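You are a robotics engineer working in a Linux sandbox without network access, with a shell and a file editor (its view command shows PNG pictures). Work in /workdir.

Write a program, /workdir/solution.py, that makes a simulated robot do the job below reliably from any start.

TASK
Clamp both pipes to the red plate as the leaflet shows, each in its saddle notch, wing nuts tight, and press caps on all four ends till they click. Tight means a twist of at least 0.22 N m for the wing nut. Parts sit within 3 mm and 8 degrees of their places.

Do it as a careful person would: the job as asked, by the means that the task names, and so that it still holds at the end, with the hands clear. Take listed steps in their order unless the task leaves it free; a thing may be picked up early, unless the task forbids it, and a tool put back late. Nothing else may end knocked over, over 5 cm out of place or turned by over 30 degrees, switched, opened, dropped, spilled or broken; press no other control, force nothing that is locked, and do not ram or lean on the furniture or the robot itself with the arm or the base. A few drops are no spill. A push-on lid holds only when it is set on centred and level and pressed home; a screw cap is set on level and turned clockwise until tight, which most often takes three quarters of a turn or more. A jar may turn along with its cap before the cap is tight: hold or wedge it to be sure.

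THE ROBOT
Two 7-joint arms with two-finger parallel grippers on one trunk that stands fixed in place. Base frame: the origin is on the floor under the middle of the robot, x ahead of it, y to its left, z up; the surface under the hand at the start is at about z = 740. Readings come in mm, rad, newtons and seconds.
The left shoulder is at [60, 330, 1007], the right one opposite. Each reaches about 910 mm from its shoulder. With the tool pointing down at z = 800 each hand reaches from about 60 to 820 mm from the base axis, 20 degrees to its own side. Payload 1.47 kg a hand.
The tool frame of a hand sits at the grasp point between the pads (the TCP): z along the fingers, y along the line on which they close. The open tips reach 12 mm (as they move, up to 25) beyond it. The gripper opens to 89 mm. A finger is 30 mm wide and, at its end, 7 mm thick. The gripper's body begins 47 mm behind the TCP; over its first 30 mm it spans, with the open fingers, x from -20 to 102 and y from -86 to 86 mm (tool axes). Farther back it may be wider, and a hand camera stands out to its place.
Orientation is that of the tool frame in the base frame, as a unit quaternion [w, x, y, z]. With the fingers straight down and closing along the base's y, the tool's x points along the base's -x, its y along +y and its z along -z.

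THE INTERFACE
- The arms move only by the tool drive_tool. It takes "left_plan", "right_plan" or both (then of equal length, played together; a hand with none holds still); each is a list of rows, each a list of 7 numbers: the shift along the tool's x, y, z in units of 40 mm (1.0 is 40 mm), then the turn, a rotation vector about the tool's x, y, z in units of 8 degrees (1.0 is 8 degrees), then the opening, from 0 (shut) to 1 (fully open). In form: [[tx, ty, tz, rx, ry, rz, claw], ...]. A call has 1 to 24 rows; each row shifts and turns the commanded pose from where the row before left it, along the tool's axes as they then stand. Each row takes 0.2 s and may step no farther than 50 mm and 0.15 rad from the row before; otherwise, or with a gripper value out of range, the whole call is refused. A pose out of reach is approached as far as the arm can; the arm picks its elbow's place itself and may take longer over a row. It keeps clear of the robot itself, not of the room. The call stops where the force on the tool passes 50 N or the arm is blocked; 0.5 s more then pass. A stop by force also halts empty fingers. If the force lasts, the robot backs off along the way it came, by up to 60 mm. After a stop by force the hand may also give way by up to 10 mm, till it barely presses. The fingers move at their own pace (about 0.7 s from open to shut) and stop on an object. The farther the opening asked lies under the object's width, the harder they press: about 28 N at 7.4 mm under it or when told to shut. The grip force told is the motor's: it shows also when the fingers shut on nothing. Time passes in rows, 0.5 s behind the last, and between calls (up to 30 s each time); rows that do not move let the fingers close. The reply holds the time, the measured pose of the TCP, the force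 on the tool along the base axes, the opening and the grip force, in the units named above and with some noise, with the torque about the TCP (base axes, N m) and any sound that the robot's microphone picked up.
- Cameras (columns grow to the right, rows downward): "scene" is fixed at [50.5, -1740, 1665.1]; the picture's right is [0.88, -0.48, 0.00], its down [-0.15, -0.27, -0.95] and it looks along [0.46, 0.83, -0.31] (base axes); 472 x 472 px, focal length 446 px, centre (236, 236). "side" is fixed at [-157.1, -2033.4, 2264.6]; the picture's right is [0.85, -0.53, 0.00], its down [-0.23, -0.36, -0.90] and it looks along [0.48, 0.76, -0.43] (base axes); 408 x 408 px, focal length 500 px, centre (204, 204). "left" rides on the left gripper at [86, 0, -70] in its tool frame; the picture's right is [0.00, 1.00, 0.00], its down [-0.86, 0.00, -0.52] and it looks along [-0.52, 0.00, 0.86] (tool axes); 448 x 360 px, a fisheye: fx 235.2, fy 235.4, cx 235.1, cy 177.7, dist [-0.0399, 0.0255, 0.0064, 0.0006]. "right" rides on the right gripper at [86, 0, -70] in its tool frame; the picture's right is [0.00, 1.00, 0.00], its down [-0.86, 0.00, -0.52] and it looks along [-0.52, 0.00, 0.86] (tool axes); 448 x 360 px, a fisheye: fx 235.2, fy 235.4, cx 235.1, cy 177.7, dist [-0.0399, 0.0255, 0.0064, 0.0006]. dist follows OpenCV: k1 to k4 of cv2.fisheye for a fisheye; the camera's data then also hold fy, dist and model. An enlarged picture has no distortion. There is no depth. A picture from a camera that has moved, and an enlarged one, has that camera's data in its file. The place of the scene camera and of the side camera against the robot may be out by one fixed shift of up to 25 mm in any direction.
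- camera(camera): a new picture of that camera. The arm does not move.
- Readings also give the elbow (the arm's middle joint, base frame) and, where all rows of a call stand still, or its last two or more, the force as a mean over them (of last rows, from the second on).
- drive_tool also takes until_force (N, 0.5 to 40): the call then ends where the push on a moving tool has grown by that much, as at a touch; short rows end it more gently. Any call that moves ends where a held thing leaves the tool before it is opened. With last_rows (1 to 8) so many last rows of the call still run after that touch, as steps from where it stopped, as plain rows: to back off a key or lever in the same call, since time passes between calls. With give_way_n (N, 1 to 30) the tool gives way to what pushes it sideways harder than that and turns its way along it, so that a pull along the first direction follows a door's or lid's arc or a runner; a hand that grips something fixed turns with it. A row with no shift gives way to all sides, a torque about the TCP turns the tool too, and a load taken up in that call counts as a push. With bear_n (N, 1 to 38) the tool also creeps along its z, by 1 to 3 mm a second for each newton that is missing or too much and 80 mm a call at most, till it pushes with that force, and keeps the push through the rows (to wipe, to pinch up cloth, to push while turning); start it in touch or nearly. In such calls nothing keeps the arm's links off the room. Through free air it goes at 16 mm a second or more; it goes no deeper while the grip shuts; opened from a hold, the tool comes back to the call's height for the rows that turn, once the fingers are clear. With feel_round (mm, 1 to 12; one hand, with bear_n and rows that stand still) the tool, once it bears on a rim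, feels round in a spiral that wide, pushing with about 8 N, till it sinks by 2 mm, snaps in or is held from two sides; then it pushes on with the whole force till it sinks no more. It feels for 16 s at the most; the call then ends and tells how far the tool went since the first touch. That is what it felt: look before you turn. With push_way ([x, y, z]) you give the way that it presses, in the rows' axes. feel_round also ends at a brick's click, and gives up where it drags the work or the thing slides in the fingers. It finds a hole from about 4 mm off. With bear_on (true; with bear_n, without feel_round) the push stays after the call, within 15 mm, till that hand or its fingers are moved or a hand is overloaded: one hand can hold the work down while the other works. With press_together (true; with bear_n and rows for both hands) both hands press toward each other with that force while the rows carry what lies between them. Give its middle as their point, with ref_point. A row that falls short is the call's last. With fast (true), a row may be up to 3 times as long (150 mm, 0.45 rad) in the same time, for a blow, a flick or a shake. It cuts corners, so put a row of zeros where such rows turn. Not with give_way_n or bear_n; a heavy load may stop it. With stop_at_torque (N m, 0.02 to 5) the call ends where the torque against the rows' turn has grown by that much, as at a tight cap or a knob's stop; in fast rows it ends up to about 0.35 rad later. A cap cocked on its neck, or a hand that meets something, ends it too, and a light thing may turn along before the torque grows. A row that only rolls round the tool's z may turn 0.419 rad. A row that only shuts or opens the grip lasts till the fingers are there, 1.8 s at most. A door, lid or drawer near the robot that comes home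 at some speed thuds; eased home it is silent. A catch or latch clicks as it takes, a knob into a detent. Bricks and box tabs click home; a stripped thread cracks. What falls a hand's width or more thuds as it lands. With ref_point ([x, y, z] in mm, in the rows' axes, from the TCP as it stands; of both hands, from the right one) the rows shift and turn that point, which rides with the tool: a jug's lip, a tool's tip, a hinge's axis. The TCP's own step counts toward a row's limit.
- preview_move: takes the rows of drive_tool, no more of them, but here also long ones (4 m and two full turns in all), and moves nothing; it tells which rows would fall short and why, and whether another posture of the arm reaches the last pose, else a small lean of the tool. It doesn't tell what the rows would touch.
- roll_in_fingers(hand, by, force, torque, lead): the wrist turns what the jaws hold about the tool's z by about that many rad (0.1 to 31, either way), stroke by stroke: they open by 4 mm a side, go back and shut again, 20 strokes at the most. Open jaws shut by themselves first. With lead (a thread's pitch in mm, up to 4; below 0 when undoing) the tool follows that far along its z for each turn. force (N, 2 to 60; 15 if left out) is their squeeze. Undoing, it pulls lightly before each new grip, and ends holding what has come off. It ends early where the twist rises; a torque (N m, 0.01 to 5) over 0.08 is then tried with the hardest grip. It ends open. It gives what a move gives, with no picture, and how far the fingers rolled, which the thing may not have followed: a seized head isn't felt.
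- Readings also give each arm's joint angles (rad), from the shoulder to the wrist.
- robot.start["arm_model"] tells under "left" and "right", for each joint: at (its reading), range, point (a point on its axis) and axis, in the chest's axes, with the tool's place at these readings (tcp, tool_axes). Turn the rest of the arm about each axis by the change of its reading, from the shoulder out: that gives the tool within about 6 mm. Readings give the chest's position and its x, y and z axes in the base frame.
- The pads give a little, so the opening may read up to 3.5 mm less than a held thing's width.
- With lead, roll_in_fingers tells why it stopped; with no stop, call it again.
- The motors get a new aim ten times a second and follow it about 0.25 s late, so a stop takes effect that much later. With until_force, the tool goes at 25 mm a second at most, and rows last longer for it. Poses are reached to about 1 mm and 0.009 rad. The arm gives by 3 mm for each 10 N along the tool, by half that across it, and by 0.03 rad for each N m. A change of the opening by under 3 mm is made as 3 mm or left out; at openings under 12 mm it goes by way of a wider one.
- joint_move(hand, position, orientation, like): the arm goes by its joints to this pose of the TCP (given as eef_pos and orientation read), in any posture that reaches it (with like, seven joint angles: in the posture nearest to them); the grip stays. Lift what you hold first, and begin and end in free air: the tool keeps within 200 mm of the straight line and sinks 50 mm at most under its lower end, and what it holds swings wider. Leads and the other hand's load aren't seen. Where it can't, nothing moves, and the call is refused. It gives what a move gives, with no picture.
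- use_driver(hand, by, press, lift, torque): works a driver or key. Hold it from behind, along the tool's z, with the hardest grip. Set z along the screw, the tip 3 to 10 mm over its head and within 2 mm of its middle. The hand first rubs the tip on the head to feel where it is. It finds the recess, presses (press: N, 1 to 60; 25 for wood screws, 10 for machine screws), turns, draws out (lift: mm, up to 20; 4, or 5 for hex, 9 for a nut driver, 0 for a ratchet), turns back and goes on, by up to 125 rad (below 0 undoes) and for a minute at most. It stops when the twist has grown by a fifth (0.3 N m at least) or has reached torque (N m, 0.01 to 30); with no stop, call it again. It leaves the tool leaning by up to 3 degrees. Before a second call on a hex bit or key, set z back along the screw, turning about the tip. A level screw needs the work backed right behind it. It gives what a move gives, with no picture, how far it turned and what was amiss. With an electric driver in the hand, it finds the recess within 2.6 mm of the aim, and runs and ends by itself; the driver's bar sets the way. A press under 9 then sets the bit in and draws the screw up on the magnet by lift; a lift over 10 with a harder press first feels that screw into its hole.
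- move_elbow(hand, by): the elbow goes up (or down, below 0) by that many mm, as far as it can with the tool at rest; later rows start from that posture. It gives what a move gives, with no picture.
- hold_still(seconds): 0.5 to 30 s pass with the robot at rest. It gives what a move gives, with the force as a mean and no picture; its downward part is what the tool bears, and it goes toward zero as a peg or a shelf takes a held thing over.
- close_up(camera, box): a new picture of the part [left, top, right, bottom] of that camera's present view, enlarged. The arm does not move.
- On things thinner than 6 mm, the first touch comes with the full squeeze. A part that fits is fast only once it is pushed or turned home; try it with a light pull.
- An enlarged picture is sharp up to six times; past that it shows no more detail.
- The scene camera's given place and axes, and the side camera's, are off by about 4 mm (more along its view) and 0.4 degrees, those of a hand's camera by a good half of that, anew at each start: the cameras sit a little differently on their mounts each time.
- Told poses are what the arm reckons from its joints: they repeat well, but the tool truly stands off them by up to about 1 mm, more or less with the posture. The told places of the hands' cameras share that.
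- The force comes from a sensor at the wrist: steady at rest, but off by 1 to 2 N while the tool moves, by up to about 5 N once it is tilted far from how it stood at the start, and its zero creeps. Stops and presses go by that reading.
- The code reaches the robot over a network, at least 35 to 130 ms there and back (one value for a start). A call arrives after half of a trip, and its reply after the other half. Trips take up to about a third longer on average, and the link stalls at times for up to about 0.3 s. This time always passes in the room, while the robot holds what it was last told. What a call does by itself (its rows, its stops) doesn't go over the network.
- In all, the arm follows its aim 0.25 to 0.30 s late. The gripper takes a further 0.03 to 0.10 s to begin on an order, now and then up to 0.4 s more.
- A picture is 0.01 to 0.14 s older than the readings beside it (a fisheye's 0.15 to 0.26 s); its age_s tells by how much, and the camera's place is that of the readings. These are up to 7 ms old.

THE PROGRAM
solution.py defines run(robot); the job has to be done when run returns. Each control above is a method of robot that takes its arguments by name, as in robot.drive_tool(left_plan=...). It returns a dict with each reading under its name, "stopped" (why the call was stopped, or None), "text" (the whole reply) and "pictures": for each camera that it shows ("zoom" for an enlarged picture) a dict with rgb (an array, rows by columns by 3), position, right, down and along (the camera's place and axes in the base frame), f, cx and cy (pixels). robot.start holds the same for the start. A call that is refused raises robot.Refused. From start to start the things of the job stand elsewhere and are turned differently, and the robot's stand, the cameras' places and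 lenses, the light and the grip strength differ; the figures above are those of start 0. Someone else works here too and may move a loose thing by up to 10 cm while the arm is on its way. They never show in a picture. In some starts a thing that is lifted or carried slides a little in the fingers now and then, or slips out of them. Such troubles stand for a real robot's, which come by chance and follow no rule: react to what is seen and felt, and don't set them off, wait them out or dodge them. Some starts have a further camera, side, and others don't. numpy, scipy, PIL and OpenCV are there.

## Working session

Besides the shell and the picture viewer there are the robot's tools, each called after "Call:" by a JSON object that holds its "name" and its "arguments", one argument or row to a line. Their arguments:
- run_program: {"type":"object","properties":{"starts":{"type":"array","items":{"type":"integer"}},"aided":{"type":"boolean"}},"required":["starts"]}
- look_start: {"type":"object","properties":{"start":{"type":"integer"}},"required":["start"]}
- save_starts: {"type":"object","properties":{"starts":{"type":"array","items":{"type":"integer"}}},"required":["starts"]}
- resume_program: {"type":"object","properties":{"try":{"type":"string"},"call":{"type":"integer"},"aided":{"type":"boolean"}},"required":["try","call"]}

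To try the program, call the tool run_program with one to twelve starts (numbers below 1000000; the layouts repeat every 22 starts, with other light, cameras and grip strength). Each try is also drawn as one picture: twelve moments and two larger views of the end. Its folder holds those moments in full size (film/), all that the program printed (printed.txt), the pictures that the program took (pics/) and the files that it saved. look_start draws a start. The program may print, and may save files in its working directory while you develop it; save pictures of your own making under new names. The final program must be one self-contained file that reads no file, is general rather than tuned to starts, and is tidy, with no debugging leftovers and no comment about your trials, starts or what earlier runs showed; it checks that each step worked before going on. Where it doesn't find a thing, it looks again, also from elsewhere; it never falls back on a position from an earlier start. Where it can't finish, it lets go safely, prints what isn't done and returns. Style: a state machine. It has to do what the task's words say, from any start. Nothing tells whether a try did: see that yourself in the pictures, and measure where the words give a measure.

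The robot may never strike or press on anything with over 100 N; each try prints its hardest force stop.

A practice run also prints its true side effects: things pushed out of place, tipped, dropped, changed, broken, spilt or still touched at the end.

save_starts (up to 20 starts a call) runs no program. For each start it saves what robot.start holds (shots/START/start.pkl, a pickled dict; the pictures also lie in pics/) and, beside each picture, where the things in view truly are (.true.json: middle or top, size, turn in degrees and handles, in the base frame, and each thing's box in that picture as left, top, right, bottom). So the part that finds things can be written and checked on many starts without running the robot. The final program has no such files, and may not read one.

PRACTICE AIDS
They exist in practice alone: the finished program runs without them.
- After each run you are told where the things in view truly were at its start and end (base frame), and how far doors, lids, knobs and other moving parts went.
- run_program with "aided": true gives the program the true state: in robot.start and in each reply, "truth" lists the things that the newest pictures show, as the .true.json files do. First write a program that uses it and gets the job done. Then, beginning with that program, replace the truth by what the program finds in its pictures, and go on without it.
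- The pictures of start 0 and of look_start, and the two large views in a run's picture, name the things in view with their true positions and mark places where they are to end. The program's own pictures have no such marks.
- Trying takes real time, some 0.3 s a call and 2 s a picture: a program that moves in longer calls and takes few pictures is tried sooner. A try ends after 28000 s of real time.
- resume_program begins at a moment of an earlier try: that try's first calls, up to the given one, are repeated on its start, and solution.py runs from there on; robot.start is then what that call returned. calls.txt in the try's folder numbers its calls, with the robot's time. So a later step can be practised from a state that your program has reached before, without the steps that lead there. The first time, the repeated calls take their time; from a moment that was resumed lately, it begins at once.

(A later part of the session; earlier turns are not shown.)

View /workdir/my/a.png

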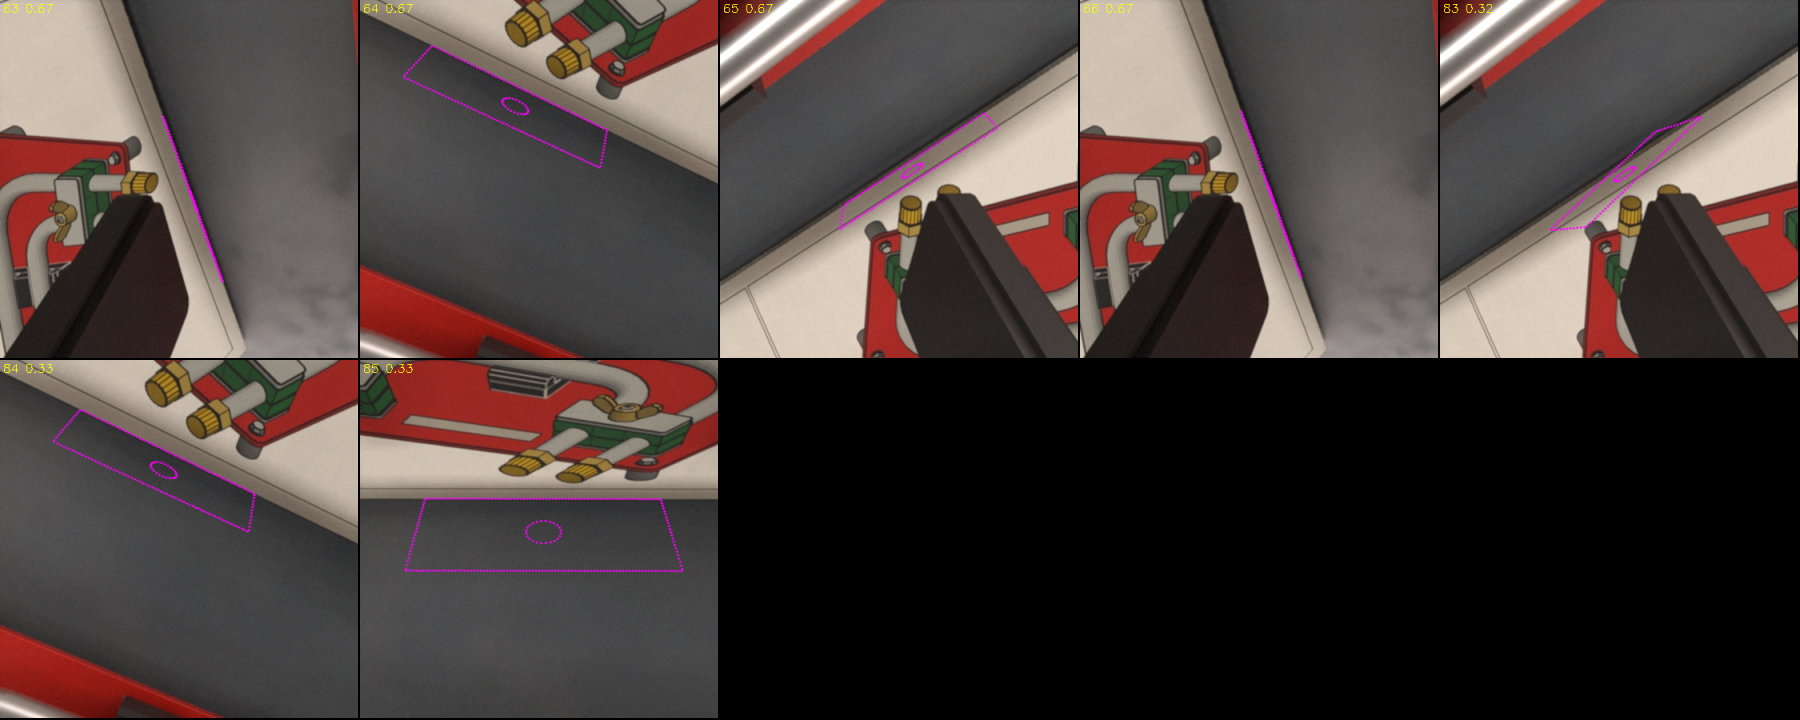

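```bash
cd /workdir; ls; wc -l src/*; cat my/mk.sh; cat src/a_head.py src/b_vision.py
```

```text
my
pics
runs
shots
solution.py
src
start0
   284 src/a_head.py
   304 src/b_vision.py
   218 src/c_arm.py
   402 src/d_kinds.py
   143 src/dev.py
   294 src/e_bench.py
   148 src/f_plan.py
   460 src/g_job.py
    13 src/off.py
    21 src/t.py
    14 src/t2.py
    22 src/t3.py
     8 src/t4.py
    20 src/t5.py
    18 src/t6.py
     6 src/t7.py
     4 src/t8.py
    17 src/x1.py
    55 src/x2.py
    38 src/x3.py
    25 src/x4.py
     3 src/x5.py
     5 src/x6.py
    27 src/x7.py
    11 src/x8.py
  2560 total
#!/bin/bash
# usage: mk.sh [experiment.py]  (no argument: the final program)
cd /workdir/src
if [ -z "$1" ]; then cat [a-z]_*.py > ../solution.py; else cat [a-z]_*.py dev.py "$1" > ../solution.py; fi
python3 -c "import ast;ast.parse(open('/workdir/solution.py').read())"
"""Clamp two U-pipes to the red plate and cap their ends.

Lengths are in mm, angles in rad, and poses are 4 x 4 matrices in the base frame.
Parts are spotted by colour in the pictures of the hand cameras and measured by
fitting their outlines. A state machine takes the leaflet's steps in order and
checks each one before it goes on.
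"""
import contextlib
import itertools
from collections import namedtuple

import cv2
import numpy as np
from scipy import fft, ndimage
from scipy.optimize import least_squares
from scipy.spatial import ConvexHull, cKDTree
from scipy.spatial.transform import Rotation

DEG = np.pi / 180


class Trouble(Exception):
    """A step did not go as planned; the message says what was noticed."""


# ---------------------------------------------------------------- poses

def shift(x=0.0, y=0.0, z=0.0):
    pose = np.eye(4)
    pose[:3, 3] = x, y, z
    return pose


def turn(x=0.0, y=0.0, z=0.0):
    pose = np.eye(4)
    pose[:3, :3] = Rotation.from_rotvec([x, y, z]).as_matrix()
    return pose


def inv(pose):
    return np.linalg.inv(pose)


def at(pose):
    return pose[:3, 3]


def rotvec(pose):
    return Rotation.from_matrix(pose[:3, :3]).as_rotvec()


def carry(pose, points):
    return np.asarray(points, float) @ pose[:3, :3].T + at(pose)


def nudge(pose, by):
    """The pose shifted by by[:3] and turned about its own origin by by[3:], in the outer axes."""
    return shift(*(at(pose) + by[:3])) @ turn(*by[3:]) @ shift(*-at(pose)) @ pose


def raised(pose, height):
    return shift(z=height) @ pose


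def at_height(pose, z):
    return raised(pose, z - at(pose)[2])


def norm(vector):
    return float(np.linalg.norm(vector))


def wrap(angle):
    return (angle + np.pi) % (2 * np.pi) - np.pi


def heading(pose):
    """The turn about the vertical, as told by the pose's y axis."""
    return np.arctan2(-pose[0, 1], pose[1, 1])


def tilt(pose):
    """The angle between the pose's z axis and the vertical."""
    return np.arccos(np.clip(pose[2, 2], -1, 1))


def gap(a, b):
    """The distance and the angle between two poses."""
    return norm(at(a) - at(b)), norm(rotvec(inv(a) @ b))


DOWN = turn(y=np.pi)


def upright(position, yaw):
    """A tool pose with the fingers straight down; at yaw 0 the camera is on the robot's side."""
    return shift(*position) @ turn(z=yaw) @ DOWN


# ---------------------------------------------------------------- shapes

class Shape:
    """A union of convex solids that stands out by one colour, except where the hiders cross its outline."""

    def __init__(self, colour, solids, hiders=()):
        self.colour = colour
        self.solids = solids
        self.hiders = list(hiders)
        self.corners = np.vstack(solids)

    def moved(self, pose):
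        return Shape(self.colour, *([carry(pose, solid) for solid in group] for group in (self.solids, self.hiders)))


def corners(shapes, pose=np.eye(4)):
    return carry(pose, np.vstack([shape.corners for shape in shapes]))


def wireframe(solids):
    """Points a few mm apart on the edges and faces of convex solids."""
    lines = []
    for solid in solids:
        edges = {tuple(sorted(pair)) for face in ConvexHull(solid).simplices for pair in itertools.combinations(face, 2)}
        lines += [np.linspace(solid[a], solid[b], int(norm(solid[a] - solid[b]) / 4) + 2) for a, b in edges]
    points = np.vstack(lines)
    return points[np.unique(np.round(points / 1.5), axis=0, return_index=True)[1]]


def block(xs, ys, zs):
    return np.array(list(itertools.product(xs, ys, zs)), float)


def slab(half_x, half_y, low, high):
    return block((-half_x, half_x), (-half_y, half_y), (low, high))


def grid(xs, ys, z, pitch):
    """Points that cover a level rectangle."""
    return block(*(np.linspace(*span, int(np.ptp(span) / pitch) + 2) for span in (xs, ys)), (z,))


def ring(radius, z=0.0, sides=24):
    angles = np.arange(sides) * 2 * np.pi / sides
    return np.c_[radius * np.sin(angles), radius * np.cos(angles), np.full(sides, z)]


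def rod(radius, low, high, sides=24):
    return np.r_[ring(radius, low, sides), ring(radius, high, sides)]


ALONG_X = turn(y=np.pi / 2)

# The plate's frame lies in the middle of its top, with x away from the robot.
PLATE_HEIGHT = 26.0
PAD_TOP = 2.85
STACK_TOP = 35.5
STUD_TOP = 49.0
STUDS = [shift(-47.1, 85.1), shift(-47.1, -85.1)]
PLATE = [Shape('red', [slab(87.6, 135.1, -6, 0)]),
         Shape('not red', [carry(stud, slab(16.7, 35.5, 0, PAD_TOP)) for stud in STUDS]
               + [slab(8.4, 38.4, 0, 0.1) + (-57.2, 0, 0)])]
PLATE_EDGES = wireframe([solid for shape in PLATE for solid in shape.solids]
                        + [carry(stud, rod(4, 0, STUD_TOP, 8)) for stud in STUDS]
                        + [block(xs, (-15, 15), (0, 19)) for xs in ((4, 14), (32, 54), (72, 84))]
                        + [rod(9, -PLATE_HEIGHT, 7, 8) + corner for corner in block((-73, 73), (-121, 121), (0,))])
PLATE_CLOUD = np.r_[PLATE_EDGES, grid((-87.6, 87.6), (-135.1, 135.1), 0, 6)]

# A saddle's, a cover's and a nut's frame lies in the middle of its underside, with y along it.
SADDLE_HEIGHT = 13.6
NOTCH_HEIGHT = 14.0
COVER_HEIGHT = 4.5


def saddle_shape():
    arc = np.linspace(0.05, np.pi - 0.05, 7)
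    top = [(-33.85, SADDLE_HEIGHT)]
    for middle in (-20.1, 20.1):
        top += zip(middle - 8.26 * np.cos(arc), NOTCH_HEIGHT - 8.26 * np.sin(arc))
    top.append((33.85, SADDLE_HEIGHT))
    return Shape('green', [np.array([(x, y, z) for x in (-15.1, 15.1) for y, z in (a, b, (a[0], 0), (b[0], 0))])
                           for a, b in zip(top, top[1:])])


def nut_shape():
    wing = [(6.8, 11.2), (7.45, 2.8), (10.9, 3.4), (17.8, 9.95), (19.3, 15.1), (17.9, 19.5), (14.2, 20), (10.7, 17.2)]
    wings = [np.array([(x, side * y, z) for x in (-2.2, 2.2) for y, z in wing]) for side in (1, -1)]
    return Shape('yellow', [np.r_[ring(8.4), ring(7.3, 11.2)]] + wings)


def pipe_path(half_span, depth, bend):
    """Points (x, y, heading) on a pipe's centre line; its frame lies between the two hexagons."""
    half = [(-20.5, -half_span, 0.0)]
    half += [(depth - bend + bend * np.sin(a), bend - half_span - bend * np.cos(a), a)
             for a in np.linspace(0, np.pi / 2, 7)]
    return half + [(x, -y, np.pi - a) for x, y, a in half[::-1]]


HEXAGON = Shape('yellow', [carry(ALONG_X, rod(12.7, -7.5, 7.5, 6))], [carry(ALONG_X, rod(8, 7.5, 60))])


def pipe_shapes(half_span, depth, bend):
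    rings = [carry(shift(x, y) @ turn(z=a) @ ALONG_X, ring(8, 0, 16)) for x, y, a in pipe_path(half_span, depth, bend)]
    left, right = (HEXAGON.moved(shift(y=y)) for y in (half_span, -half_span))
    return [Shape('yellow', left.solids + right.solids, left.hiders + right.hiders),
            Shape('steel', [np.r_[a, b] for a, b in zip(rings, rings[1:])])]


# ---------------------------------------------------------------- the gripper

FULL_OPENING = 88.9
CAMERA_TILT = np.arcsin(0.5172)
MOUNT = shift(85.8, 0, -69.9) @ turn(y=-CAMERA_TILT) @ turn(z=np.pi / 2)


def tip_reach(opening):
    """How far the fingertips reach beyond the TCP."""
    return np.sqrt(55 ** 2 - (opening / 2 - 9) ** 2) - 30


def both_sides(boxes):
    boxes = np.array(boxes, float)
    return np.r_[boxes, np.sort(boxes * (1, -1, 1), axis=1)]


def finger_boxes(opening):
    """The two fingers as they look: boxes (low corner, high corner) in the tool frame."""
    tip, face = tip_reach(opening) - 1.9, opening / 2
    return both_sides([[(-13.9, face, tip - 36), (13.9, face + 1, tip)],
                       [(-16.4, face + 1, tip - 38), (16.4, face + 7, tip - 1)],
                       [(-8.1, face + 1, tip - 38), (8.1, face + 14.1, tip - 9.75)]])


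def finger_shape(opening):
    return Shape('dark', [block(*box.T) for box in finger_boxes(opening)])


def sight_boxes(opening):
    """What of the gripper stands in the camera's view: fingers, links and palm."""
    tip, face = tip_reach(opening), opening / 2
    links = both_sides([[(-17, face, tip - 56), (17, face + 24, tip - 38)],
                        [(-12, face + 5, -90), (12, face + 42, tip - 54)]])
    return np.r_[finger_boxes(opening), links, [[(-26, -56, -80), (32, 56, -46)]]]


def hand_boxes(opening):
    """All of the hand that may touch things: also the fingertips, body, camera, plug and wrist."""
    tip, face = tip_reach(opening), opening / 2
    return np.r_[sight_boxes(opening), both_sides([[(-15, face, tip - 10), (15, face + 7, tip)]]),
                 [[(-38, -50, -190), (38, 50, -80)], [(30, -22, -135), (112, 22, -47)],
                  [(-60, -17, -122), (-30, 17, -79)], [(-55, -55, -300), (55, 55, -185)]]]


def clearance(tool, opening, obstacles):
    """The least distance between the hand and the obstacle points; below 0 where they overlap."""
    points, least = carry(inv(tool), obstacles), 20.0
    points = points[(np.abs(points - (25, 0, -135)) < (110, 110, 185)).all(axis=1)]
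    for low, high in hand_boxes(opening):
        outside = np.maximum(low - points, points - high)
        outside = outside[outside.max(axis=1) < least]
        if len(outside):
            depth = outside.max(axis=1)
            least = min(least, np.where(depth > 0, np.linalg.norm(np.maximum(outside, 0), axis=1), depth).min())
    return least


def lowest(tool, opening):
    """The height of the hand's lowest point."""
    low, high = hand_boxes(opening).transpose(1, 0, 2) * tool[2, :3]
    return at(tool)[2] + np.minimum(low, high).sum(axis=1).min()


# The tool's pose in the frame of the part, and the part's width between the pads.
Grip = namedtuple('Grip', 'tool width cost')


def grasp(point, yaw, width, depth, offset=0.0, lean=0.0, cost=0.0):
    """A grip from above on a point, with the fingertips that deep below it.

    The point lies offset toward the camera from the pads' middle, and a lean lifts the camera.
    """
    x = offset - 13 * np.sin(lean)
    z = tip_reach(width) - (depth - (x + 15 * np.sign(lean)) * np.sin(lean)) / np.cos(lean)
    tool = upright(point, yaw) @ turn(y=lean) @ shift(-x, 0, -z)
    return Grip(tool, width, cost + abs(lean) / (8 * DEG))


# ---------------------------------------------------------------- pictures

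class View:
    """A picture of a hand camera, with the hand's pose and opening at that moment."""

    def __init__(self, picture, arm):
        self.arm = arm
        self.opening = arm.opening
        self.rgb = np.asarray(picture['rgb'])
        self.size = np.array(self.rgb.shape[1::-1])
        self.focal = np.array([picture['f'], picture.get('fy', picture['f'])])
        self.centre = np.array([picture['cx'] - 0.3, picture['cy'] - 0.4])
        self.bend = picture['dist'] if picture.get('model') == 'fisheye' else None
        u, _, vt = np.linalg.svd(np.c_[picture['right'], picture['down'], picture['along']])
        told = shift(*picture['position'])
        told[:3, :3] = u @ vt
        self.tool = told @ inv(MOUNT)
        self.layers = {}

    @property
    def pose(self):
        return self.tool @ self.arm.mount

    def pixels(self, points):
        """Where points given in the camera's frame show in the picture."""
        off_axis = np.maximum(np.hypot(points[:, 0], points[:, 1]), 1e-9)
        if self.bend is None:
            radius = off_axis / np.maximum(points[:, 2], 1e-3)
        else:
            angle = np.arctan2(off_axis, points[:, 2])
            radius = angle * np.polyval([*self.bend[::-1], 1], angle ** 2)
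        return self.centre + self.focal * points[:, :2] * (radius / off_axis)[:, None]

    def project(self, points):
        return self.pixels(carry(inv(self.pose), points))

    def shows(self, points, margin=3.0):
        """Which points lie in the picture and are not hidden by the gripper, grown by margin."""
        uv = self.project(points)
        seen = ((uv > 3) & (uv < self.size - 4)).all(axis=1)
        eye = at(self.arm.mount)
        rays = carry(inv(self.tool), points) - eye
        rays[rays == 0] = 1e-9
        for low, high in sight_boxes(self.opening):
            a, b = (low - margin - eye) / rays, (high + margin - eye) / rays
            enter, leave = np.minimum(a, b).max(axis=1), np.maximum(a, b).min(axis=1)
            seen &= (enter > leave) | (enter > 1) | (leave < 0)
        return seen

    def layer(self, colour):
        """How strongly each pixel shows the colour, in units of the table's brightness."""
        if colour not in self.layers:
            red, green, blue = cv2.split(self.balanced())
            strength = {'red': lambda: np.maximum(red - np.maximum(green, blue), 0),
                        'not red': lambda: -self.layer('red'),
                        'green': lambda: np.maximum(green - np.maximum(red, blue), 0),
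                        'yellow': lambda: np.maximum(np.minimum(red, green) - blue, 0),
                        'any': lambda: cv2.merge([red, green, blue]),
                        'steel': lambda: np.minimum(np.minimum(red, green), blue),
                        'light': lambda: np.maximum(np.maximum(red, green), blue),
                        'dark': lambda: -self.layer('light')}
            self.layers[colour] = strength[colour]()
        return self.layers[colour]

    def balanced(self):
        if 'all' not in self.layers:
            self.layers['all'] = cv2.GaussianBlur(self.rgb.astype(np.float32), (0, 0), 0.8) / self.arm.grey
        return self.layers['all']

    def mask(self, colour):
        """How surely each pixel has the colour, from 0 to 1."""
        light = self.layer('light') + 0.05
        if colour == 'paper':
            return ramp(self.balanced()[..., 0], 0.9, 1.5) * ramp(self.layer('steel') / light, 0.6, 0.75)
        if colour == 'plain':
            return 1 - np.maximum.reduce([self.mask(other) for other in ('red', 'green', 'yellow')])
        low, high = {'red': (0.33, 0.48), 'green': (0.12, 0.25), 'yellow': (0.12, 0.25), 'cap': (0.45, 0.6)}[colour]
        return ramp(self.layer('yellow' if colour == 'cap' else colour) / light, low, high)


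def along_sight(view, points, level):
    """Where the view's lines of sight through the points meet the level."""
    eye = at(view.pose)
    return eye + (points - eye) * (level - eye[2]) / (points[..., 2:] - eye[2])


def ramp(values, zero, one):
    return np.clip((values - zero) / (one - zero), 0, 1)


def sample(image, uv):
    return ndimage.map_coordinates(image, [uv[..., 1], uv[..., 0]], order=1, mode='nearest')


def silhouette(view, shape, seen):
    """Points on the shape's outline, in its own frame, and their outward normals in the picture.

    seen is the shape's pose in the camera's frame.
    """
    covered = np.zeros(view.rgb.shape[:2], np.uint8)
    points, normals = [np.zeros((0, 3))], [np.zeros((0, 2))]
    for number, solid in enumerate(shape.solids + shape.hiders):
        uv = np.clip(view.pixels(carry(seen, solid)), -3000, 3000)
        hull = cv2.convexHull(uv.astype(np.float32), clockwise=False, returnPoints=False)[:, 0]
        cv2.fillConvexPoly(covered, np.round(uv[hull] * 16).astype(np.int32), 1, shift=4)
        for a, b in zip(hull, np.roll(hull, -1)):
            along = uv[b] - uv[a]
            length = norm(along)
            if length > 1 and number < len(shape.solids):
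                count = max(1, int(length / 4))
                share = (np.arange(count)[:, None] + 0.5) / count
                points.append(solid[a] * (1 - share) + solid[b] * share)
                normals.append(np.tile([along[1] / length, -along[0] / length], (count, 1)))
    points, normals = np.vstack(points), np.vstack(normals)
    outside = view.pixels(carry(seen, points)) + 2 * normals
    keep = ((outside > 3) & (outside < view.size - 4)).all(axis=1) & (sample(covered, outside) == 0)
    return points[keep], normals[keep]


def find_edges(image, uv, normals, reach):
    """For each point, where along its normal the image falls (a colour image: changes) most, and by how much."""
    steps = np.arange(-reach - 2, reach + 2.01, 0.5)
    line = uv[:, None] + steps[:, None] * normals[:, None]
    profiles = np.array([sample(channel, line) for channel in cv2.split(image)])
    falls = profiles[..., :-6] - profiles[..., 6:]
    fall = falls[0] if len(falls) == 1 else np.abs(falls).mean(axis=0)
    best = fall[:, 1:-1].argmax(axis=1) + 1
    before, peak, after = (fall[np.arange(len(uv)), best + k] for k in (-1, 0, 1))
    fine = np.clip(0.5 * (before - after) / np.minimum(before - 2 * peak + after, -1e-9), -1, 1)
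    return steps[best + 3] + 0.5 * fine, peak


def align(sightings, placing, slack, reaches, within=0.6):
    """Find the parameters x that lay the outlines of shapes on the edges in pictures.

    sightings lists (view, shape), and placing(x) gives each shape's pose in its camera's frame.
    x starts at 0 and is held there within about slack; reaches are the mm searched in each round.
    Returns x and the share of the visible outline that lies on an edge.
    """
    slack = np.asarray(slack, float)
    x = np.zeros(len(slack))

    def match(reach):
        found = []
        for (view, shape), seen in zip(sightings, placing(x)):
            points, normals = silhouette(view, shape, seen)
            if shape.colour == 'dark':
                keep = points[:, 2] > shape.corners[:, 2].max() - 27
            else:
                keep = view.shows(carry(view.pose @ seen, points), 0.7)
            points, normals = points[keep], normals[keep]
            uv = view.pixels(carry(seen, points))
            grain = carry(seen, points)[:, 2] / view.focal[0]
            span = max(1.5, reach / np.median(grain)) if keep.any() else 1.5
            offsets, contrast = find_edges(view.layer(shape.colour), uv, normals, min(span, 60))
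            found.append((points, normals, uv + offsets[:, None] * normals, grain, contrast > 0.05))
        return found

    def misses(values, found):
        return np.concatenate([(((view.pixels(carry(seen, points)) - edges) * normals).sum(axis=1) * grain)
                               for (view, _), seen, (points, normals, edges, grain, _)
                               in zip(sightings, placing(values), found)])

    for reach in reaches:
        found = match(reach)
        clear = np.concatenate([entry[4] for entry in found])
        if clear.sum() < 12:
            return x, 0.0
        spread = max(0.25, reach / 4)
        weight = np.sqrt(40 * len(sightings) / clear.sum()) / spread

        def cost(scaled):
            miss = misses(scaled * slack, found)[clear] / spread
            return np.r_[np.sign(miss) * np.sqrt(np.log1p(miss ** 2)) * weight * spread, scaled]

        x = least_squares(cost, x / slack, diff_step=None, max_nfev=12).x * slack
    found = match(2.5 * within)
    clear = np.concatenate([entry[4] for entry in found])
    near = np.maximum(within, 1.2 * np.concatenate([entry[3] for entry in found]))
    return x, float(np.mean(clear & (np.abs(misses(x, found)) < near))) if len(clear) > 12 else 0.0


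def fit(shapes, views, guess, slack, reaches=(6, 3, 1.5, 1), axes=np.eye(4)):
    """The pose near guess at which shapes match the views, and how well they do (0 to 1).

    slack is the doubt in its shift and turn along the given axes.
    """
    sightings = list(itertools.product(views, shapes))
    cameras = [inv(view.pose) for view, _ in sightings]
    local = inv(axes) @ guess

    def placing(x):
        pose = axes @ nudge(local, x)
        return [camera @ pose for camera in cameras]

    x, support = align(sightings, placing, slack, reaches)
    return axes @ nudge(local, x), support


def agreement(shapes, view, pose, within=0.6):
    """The share of the shapes' outline, in that very pose, that lies within so many mm of an edge."""
    return align([(view, shape) for shape in shapes], lambda x: [inv(view.pose) @ pose] * len(shapes), (), (), within)[1]


class Plan:
    """A view redrawn as a map of one level, seen from above; rows run along x, columns along y."""

    def __init__(self, view, level, low, high, cell):
        self.view, self.level, self.low, self.cell = view, level, np.asarray(low, float), cell
        xs, ys = np.meshgrid(np.arange(low[0], high[0], cell), np.arange(low[1], high[1], cell), indexing='ij')
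        self.points = np.stack([xs, ys, np.full(xs.shape, level)], axis=-1)
        flat = self.points.reshape(-1, 3)
        self.uv = view.project(flat).reshape(*xs.shape, 2).astype(np.float32)
        sight = at(view.pose) - flat
        steep = np.hypot(sight[:, 0], sight[:, 1]) < 1.45 * sight[:, 2]
        self.valid = (view.shows(flat) & steep).reshape(xs.shape)

    def redraw(self, image):
        return cv2.remap(image, self.uv, None, cv2.INTER_LINEAR)

    def mask(self, colour):
        return self.redraw(self.view.mask(colour)) * self.valid

    def free_of(self, points):
        """Where the plan shows none of the points."""
        cells = np.round((along_sight(self.view, points, self.level)[:, :2] - self.low) / self.cell).astype(int)
        covered = np.zeros(self.valid.shape, bool)
        covered[tuple(cells[((cells >= 0) & (cells < covered.shape)).all(axis=1)].T)] = True
        return self.valid & ~ndimage.maximum_filter(covered, 2 * round(3 / self.cell) + 1)

    def largest(self, mask):
        """The points of the mask's largest patch."""
        labels, count = ndimage.label(mask)
        return self.points[labels == 1 + np.bincount(labels.ravel(), minlength=2)[1:].argmax()]


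def stamp(view, shapes, pose, middle, cell, size):
    """How the shapes in that pose show in a plan of the view, so many cells wide, round the point middle."""
    inside = np.zeros((size, size), np.uint8)
    for solid in (solid for shape in shapes for solid in shape.solids):
        flat = (along_sight(view, carry(pose, solid), middle[2]) - middle)[:, 1::-1] / cell + size // 2
        cv2.fillConvexPoly(inside, cv2.convexHull(np.round(flat * 16).astype(np.int32)), 1, shift=4)
    return inside.astype(np.float32)


def recognise(view, colour, near, radius, shapes, rest, yaws, cell=1.0):
    """Lay the shapes, resting in the pose rest turned by each yaw, over the colour around near.

    rest has its true height. Returns the best score (1 is a perfect match) and its pose.
    """
    level = corners(shapes, rest)[:, 2].mean()
    half = int(np.abs(corners(shapes, rest) - (0, 0, level)).max() * 1.3 / cell + 8)
    plan = Plan(view, level, near[:2] - radius - half * cell, near[:2] + radius + half * cell, cell)
    mask = plan.mask(colour).astype(np.float32)
    best = (-1.0, None)
    for yaw in yaws:
        inside = stamp(view, shapes, shift(*near[:2]) @ turn(z=yaw) @ rest, np.r_[near[:2], level], cell, 2 * half + 1)
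        around = cv2.dilate(inside, np.ones((7, 7), np.uint8)) - inside
        score = cv2.matchTemplate(mask, inside / inside.sum() - around / around.sum(), cv2.TM_CCORR)
        row, column = np.unravel_index(score.argmax(), score.shape)
        if score.max() > best[0]:
            best = (float(score.max()), shift(*plan.points[row + half, column + half, :2]) @ turn(z=yaw) @ rest)
    return best


def edge_field(image):
    """An image's edges as complex numbers with twice their angle; a clear edge has a size of nearly 1."""
    slopes = np.atleast_3d(cv2.Sobel(image, cv2.CV_32F, 1, 0) + 1j * cv2.Sobel(image, cv2.CV_32F, 0, 1))
    field = (slopes ** 2).mean(axis=2)
    return field / (np.abs(field) + 0.06)


def attitudes(step, most_tilt=np.pi):
    """Turns that cover all ways in which a part may lie, but for half turns about its own z."""
    return [turn(z=swing) @ turn(y=slant) @ turn(z=spin - swing)
            for slant in np.arange(0, most_tilt + 0.01, step)
            for swing in np.linspace(0, 2 * np.pi, max(1, round(2 * np.pi * np.sin(slant) / step)), endpoint=False)
            for spin in np.arange(0, np.pi - 0.01, step / 2)]


def hunt(views, shapes, colour, near, radius, levels, turns, known, size):
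    """For each turn, the place near a point where the shapes best explain the colour and the edges in all views.

    Edges on the known points do not count. Returns scores and poses, best first.
    """
    middle = corners(shapes).mean(axis=0)
    half = radius + 1.15 * np.linalg.norm(corners(shapes) - middle, axis=1).max()
    cell = 2 * half / size
    plans = [[Plan(view, level, near[:2] - half, near[:2] + half - cell / 2, cell) for view in views] for level in levels]
    clues = fft.fft2(np.complex64([[(edge_field(plan.redraw(plan.view.layer(shapes[0].colour))) * plan.free_of(known),
                                     plan.mask(colour)) for plan in row] for row in plans]))
    inner = np.linalg.norm(plans[0][0].points[..., :2] - near[:2], axis=-1) <= radius
    found = []
    for attitude in turns:
        insides = [stamp(view, shapes, shift(*near) @ attitude @ shift(*-middle), near, cell, size) for view in views]
        patterns = np.complex64([(edge_field(inside), inside) for inside in insides])
        patterns *= np.float32((0.6, 0.4))[:, None, None] / np.abs(patterns).sum(axis=(2, 3), keepdims=True) / len(views)
        spectra = fft.fft2(fft.ifftshift(patterns, axes=(2, 3))).conj()
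        scores = fft.ifft2(np.einsum('lvfij,vfij->lij', clues, spectra)).real * inner
        level, row, column = np.unravel_index(scores.argmax(), scores.shape)
        found.append((float(scores.max()), shift(*plans[level][0].points[row, column]) @ attitude @ shift(*-middle)))
    return sorted(found, key=lambda entry: -entry[0])
```

```bash
cd /workdir; cat src/c_arm.py
```

```text
# ---------------------------------------------------------------- an arm

class Arm:
    """One arm with its gripper and camera; aim is the pose that it was last sent to."""

    def __init__(self, robot, name):
        self.robot, self.name = robot, name
        self.side = 1 if name == 'left' else -1
        self.shoulder = np.array([60.0, self.side * 330.0])
        self.home = upright((380, self.side * 430, 1000), np.pi)
        self.reply = robot.start
        self.aim = self.measured()
        self.claw = 1.0
        self.mount = MOUNT
        self.grey = np.full(3, 110, np.float32)
        self.lens = View(robot.start['pictures'][name], self)
        self.plate = None
        self.parked = False
        self.snapped = False    # whether a snap has been heard
        self.partner = None     # the other arm, while it holds the same part and follows every move

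    def reading(self, what):
        return np.asarray(self.reply[f'{self.name}_{what}'], float)

    @property
    def opening(self):
        return float(self.reading('width'))

    @property
    def table(self):
        return at(self.plate)[2] - PLATE_HEIGHT

    def measured(self):
        pose = shift(*self.reading('eef_pos'))
        pose[:3, :3] = Rotation.from_quat(np.roll(self.reading('orientation'), -1)).as_matrix()
        return pose

    def posture(self, pose):
        """The tool's lean (a level rotation vector) and its yaw, unwrapped round the wrist's middle."""
        axis = np.cross([0, 0, -1], pose[:3, 2])
        lean = axis / max(norm(axis), 1e-9) * np.arccos(np.clip(-pose[2, 2], -1, 1))
        middle = self.easy_yaw(carry(pose, (0, 0, -250)))
        return lean, middle + wrap(heading(turn(*-lean) @ pose) - middle)

    def easy_yaw(self, point):
        """The yaw at which the wrist is in the middle of its travel."""
        x, y = point[:2] - self.shoulder
        return np.pi + np.arctan2(y, x)

    def twist(self, pose):
        return self.posture(pose)[1] - self.easy_yaw(carry(pose, (0, 0, -250)))

    def strain(self, pose):
        """How near the pose lies to the limits of the arm's reach and the wrist's travel; 1 is at a limit."""
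        wrist = carry(pose, (0, 0, -250))
        reach = norm(wrist - (*self.shoulder, 1007))
        return max((reach - 595) / 100, (330 - reach) / 100, (abs(self.twist(pose)) / DEG - 90) / 60, 0)

    def within_reach(self, pose):
        """The pose, drawn toward the shoulder as far as it takes."""
        while self.strain(pose) > 0.8 and norm(at(pose)[:2] - self.shoulder) > 450:
            pose = shift(*0.01 * (self.shoulder - at(pose)[:2])) @ pose
        return pose

    def figures(self, pose):
        return np.r_[at(pose), np.hstack(self.posture(pose))]

    def between(self, start, goal, count):
        """So many poses that lead evenly from start to goal, the way round that the wrist can go."""
        return [shift(*q[:3]) @ turn(*q[3:6]) @ turn(z=q[6]) @ DOWN
                for q in np.linspace(self.figures(start), self.figures(goal), count + 1)[1:]]

    def path(self, goals, step, start=None):
        """Poses from the aim, or another start, through the goals, each within one row of the one before."""
        poses = [self.aim if start is None else start]
        for goal in goals:
            way = self.figures(goal) - self.figures(poses[-1])
            swing = (norm(way[3:6]) + abs(way[6])) / (0.05 if self.partner else 0.14)
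            poses += self.between(poses[-1], goal, int(max(norm(way[:3]) / step, swing)) + 1)
        return poses

    def rows(self, poses):
        steps = [inv(a) @ b for a, b in zip(poses, poses[1:])]
        return [[*map(float, at(step) / 40), *map(float, rotvec(step) / (8 * DEG)), self.claw] for step in steps]

    def follow(self, poses, **options):
        """Drive along poses that begin at the aim. Returns whether it got through without a stop."""
        paths = {self: poses}
        if self.partner:
            paths[self.partner] = [pose @ inv(self.aim) @ self.partner.aim for pose in poses]
        for first in range(0, len(poses) - 1, 24):
            legs = {arm: path[first:first + 25] for arm, path in paths.items()}
            reply = self.robot.drive_tool(**{f'{arm.name}_plan': arm.rows(leg) for arm, leg in legs.items()}, **options)
            for arm, leg in legs.items():
                arm.reply, arm.parked = reply, False
                arm.aim = arm.measured() if reply['stopped'] else leg[-1]
            self.snapped |= any(sound in str(reply.get('heard')) for sound in ('snap', 'click'))
            if reply['stopped']:
                return False
        return True

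    def move(self, *goals, step=45.0, opening=None):
        """Go through free air."""
        if opening is not None:
            self.claw = min(1.0, opening / FULL_OPENING)
        arms = list(filter(None, (self, self.partner)))
        for way in (goals, goals[-1:]):
            if not self.follow(self.path(way, step) + [goals[-1]] * 2):
                raise Trouble(f'the {self.name} arm was stopped: {self.reply["stopped"]}')
            if all([arm.arrived() for arm in arms]):
                return
            dev_note('short', at(self.aim) - at(goals[-1]), gap(self.aim, goals[-1])[1] / DEG, self.reading('contact_force'), self.reading('joint angles'))
        raise Trouble(f'the {self.name} arm fell short by {gap(self.aim, goals[-1])[0]:.0f} mm')

    def arrived(self):
        """Whether the tool is at its aim; if not, the aim becomes the pose that it has reached."""
        if gap(self.aim, self.measured())[0] > 2:
            self.rest()
        distance, angle = gap(self.aim, self.measured())
        if distance > 3 or angle > 2 * DEG:
            self.aim = self.measured()
            return False
        return True

    def roll(self, angle, step=0.41, **options):
        """Turn about the tool's z, clockwise as seen from above. Returns whether it got through without a stop."""
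        start, count = self.aim, int(abs(angle) / step) + 1
        return self.follow([start @ turn(z=part) for part in np.linspace(0, angle, count + 1)], **options)

    def reaches(self, *goals):
        """Whether the arm could go through the goals from where it stands."""
        reply = self.robot.preview_move(**{f'{self.name}_plan': self.rows([self.aim] + [
            pose for start, goal in zip((self.aim, *goals), goals) for pose in self.between(start, goal, 4)])})
        dev_note('preview', reply) if 'fall short' in str(reply) else None
        return f'{self.name} hand would fall short' not in reply

    def feel(self, way, force, step=2.0):
        """Move by way until the push grows by force. Returns the part of the way that is left."""
        start, way = self.aim, np.asarray(way, float)
        if self.follow(self.path([shift(*way) @ start], step), until_force=force):
            return 0.0
        gone = (at(self.aim) - at(start)) @ way / norm(way)
        self.aim = shift(*(way * gone / norm(way))) @ start
        return norm(way) - gone

    def press(self, force, **options):
        """Let the tool creep on until it pushes with that force."""
        self.follow([self.aim] * 3, bear_n=force, **options)
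        dev_note('press', self.reply['text'].split('chest axes')[1].split('\n')[1:])
        self.aim = self.measured()

    def shove(self, goal, way, force, beyond):
        """Push along way to the goal, or at most so far beyond it, until the force is reached or something snaps.

        The tool keeps to the line through the goal until it touches, and from then on yields to the sides.
        Returns the hardest push, and how far short of the goal it ended.
        """
        self.rest()
        zero, hardest, self.snapped = self.reading('contact_force'), 0.0, False
        for _ in range(24):
            felt, off = self.reading('contact_force') - zero, at(goal) - at(self.measured())
            push, short = -felt @ way, off @ way
            hardest = max(hardest, push)
            dev_note('shove', -off, felt, self.reply.get('heard', ''))
            if self.snapped or push > force or short < -beyond:
                break
            aside = 0.2 * (felt + push * way) if hardest > 2.5 else 0.7 * (off - short * way)
            step = way * min(4.0, 1 + 0.4 * (force - push)) + aside
            if not self.follow(self.path([shift(*step) @ self.aim], 1.5)):
                break
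        self.follow(self.path([shift(*(at(self.measured()) - at(self.aim))) @ self.aim], 8))
        return hardest, short

    def touch_down(self, reach):
        """Go down lightly onto something within reach. Returns the tool's pose there."""
        if not self.feel((0, 0, -reach), 2.5, 1):
            raise Trouble(f'the {self.name} hand did not touch what it should have')
        self.rest()
        return self.measured()

    def grip(self, opening):
        """Drive the fingers to the opening, or until they hold something; returns the opening read."""
        self.claw = min(1.0, opening / FULL_OPENING)
        self.follow([self.aim] * 2)
        return self.opening

    def rest(self, seconds=0.5):
        self.reply = self.robot.hold_still(seconds=seconds)

    def holds(self, width, doubt=0.0):
        """Whether the fingers press on something that wide."""
        return self.reading('grasp_force') > 6 and max(1.5, width - 4 - doubt) < self.opening < width + 2.5 + doubt

    def unwind(self):
        """Go home by the joints, into a posture from which the whole table is reached."""
        self.reply = self.robot.joint_move(hand=self.name, position=at(self.home).tolist(), orientation=[0, 1, 0, 0],
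                                           like=[0, -0.34, 0, 2.35, 0, 1.14, 0])
        self.aim, self.parked = self.measured(), True

    def look(self):
        return self.noted(self.robot.camera(camera=self.name)['pictures'][self.name])

    def zoom(self, points, margin=8.0):
        """An enlarged picture of the points and so many mm around them."""
        seen = carry(inv(self.aim @ self.mount), points)
        uv = self.lens.pixels(seen)
        half = max(np.ptp(uv, axis=0).max() / 2 + margin * self.lens.focal[0] / norm(seen.mean(axis=0)), 38)
        middle = np.clip((uv.min(axis=0) + uv.max(axis=0)) / 2, 0, self.lens.size)
        box = np.r_[np.maximum(middle - half, 0), np.minimum(middle + half, self.lens.size)]
        return self.noted(self.robot.close_up(camera=self.name, box=[int(v) for v in box])['pictures']['zoom'])

    def noted(self, picture):
        """A picture tells the tool's pose finely, so the aim is drawn toward it."""
        view = View(picture, self)
        self.aim = nudge(self.aim, 0.5 * np.r_[at(view.tool) - at(self.aim), rotvec(view.tool @ inv(self.aim))])
        return view
```

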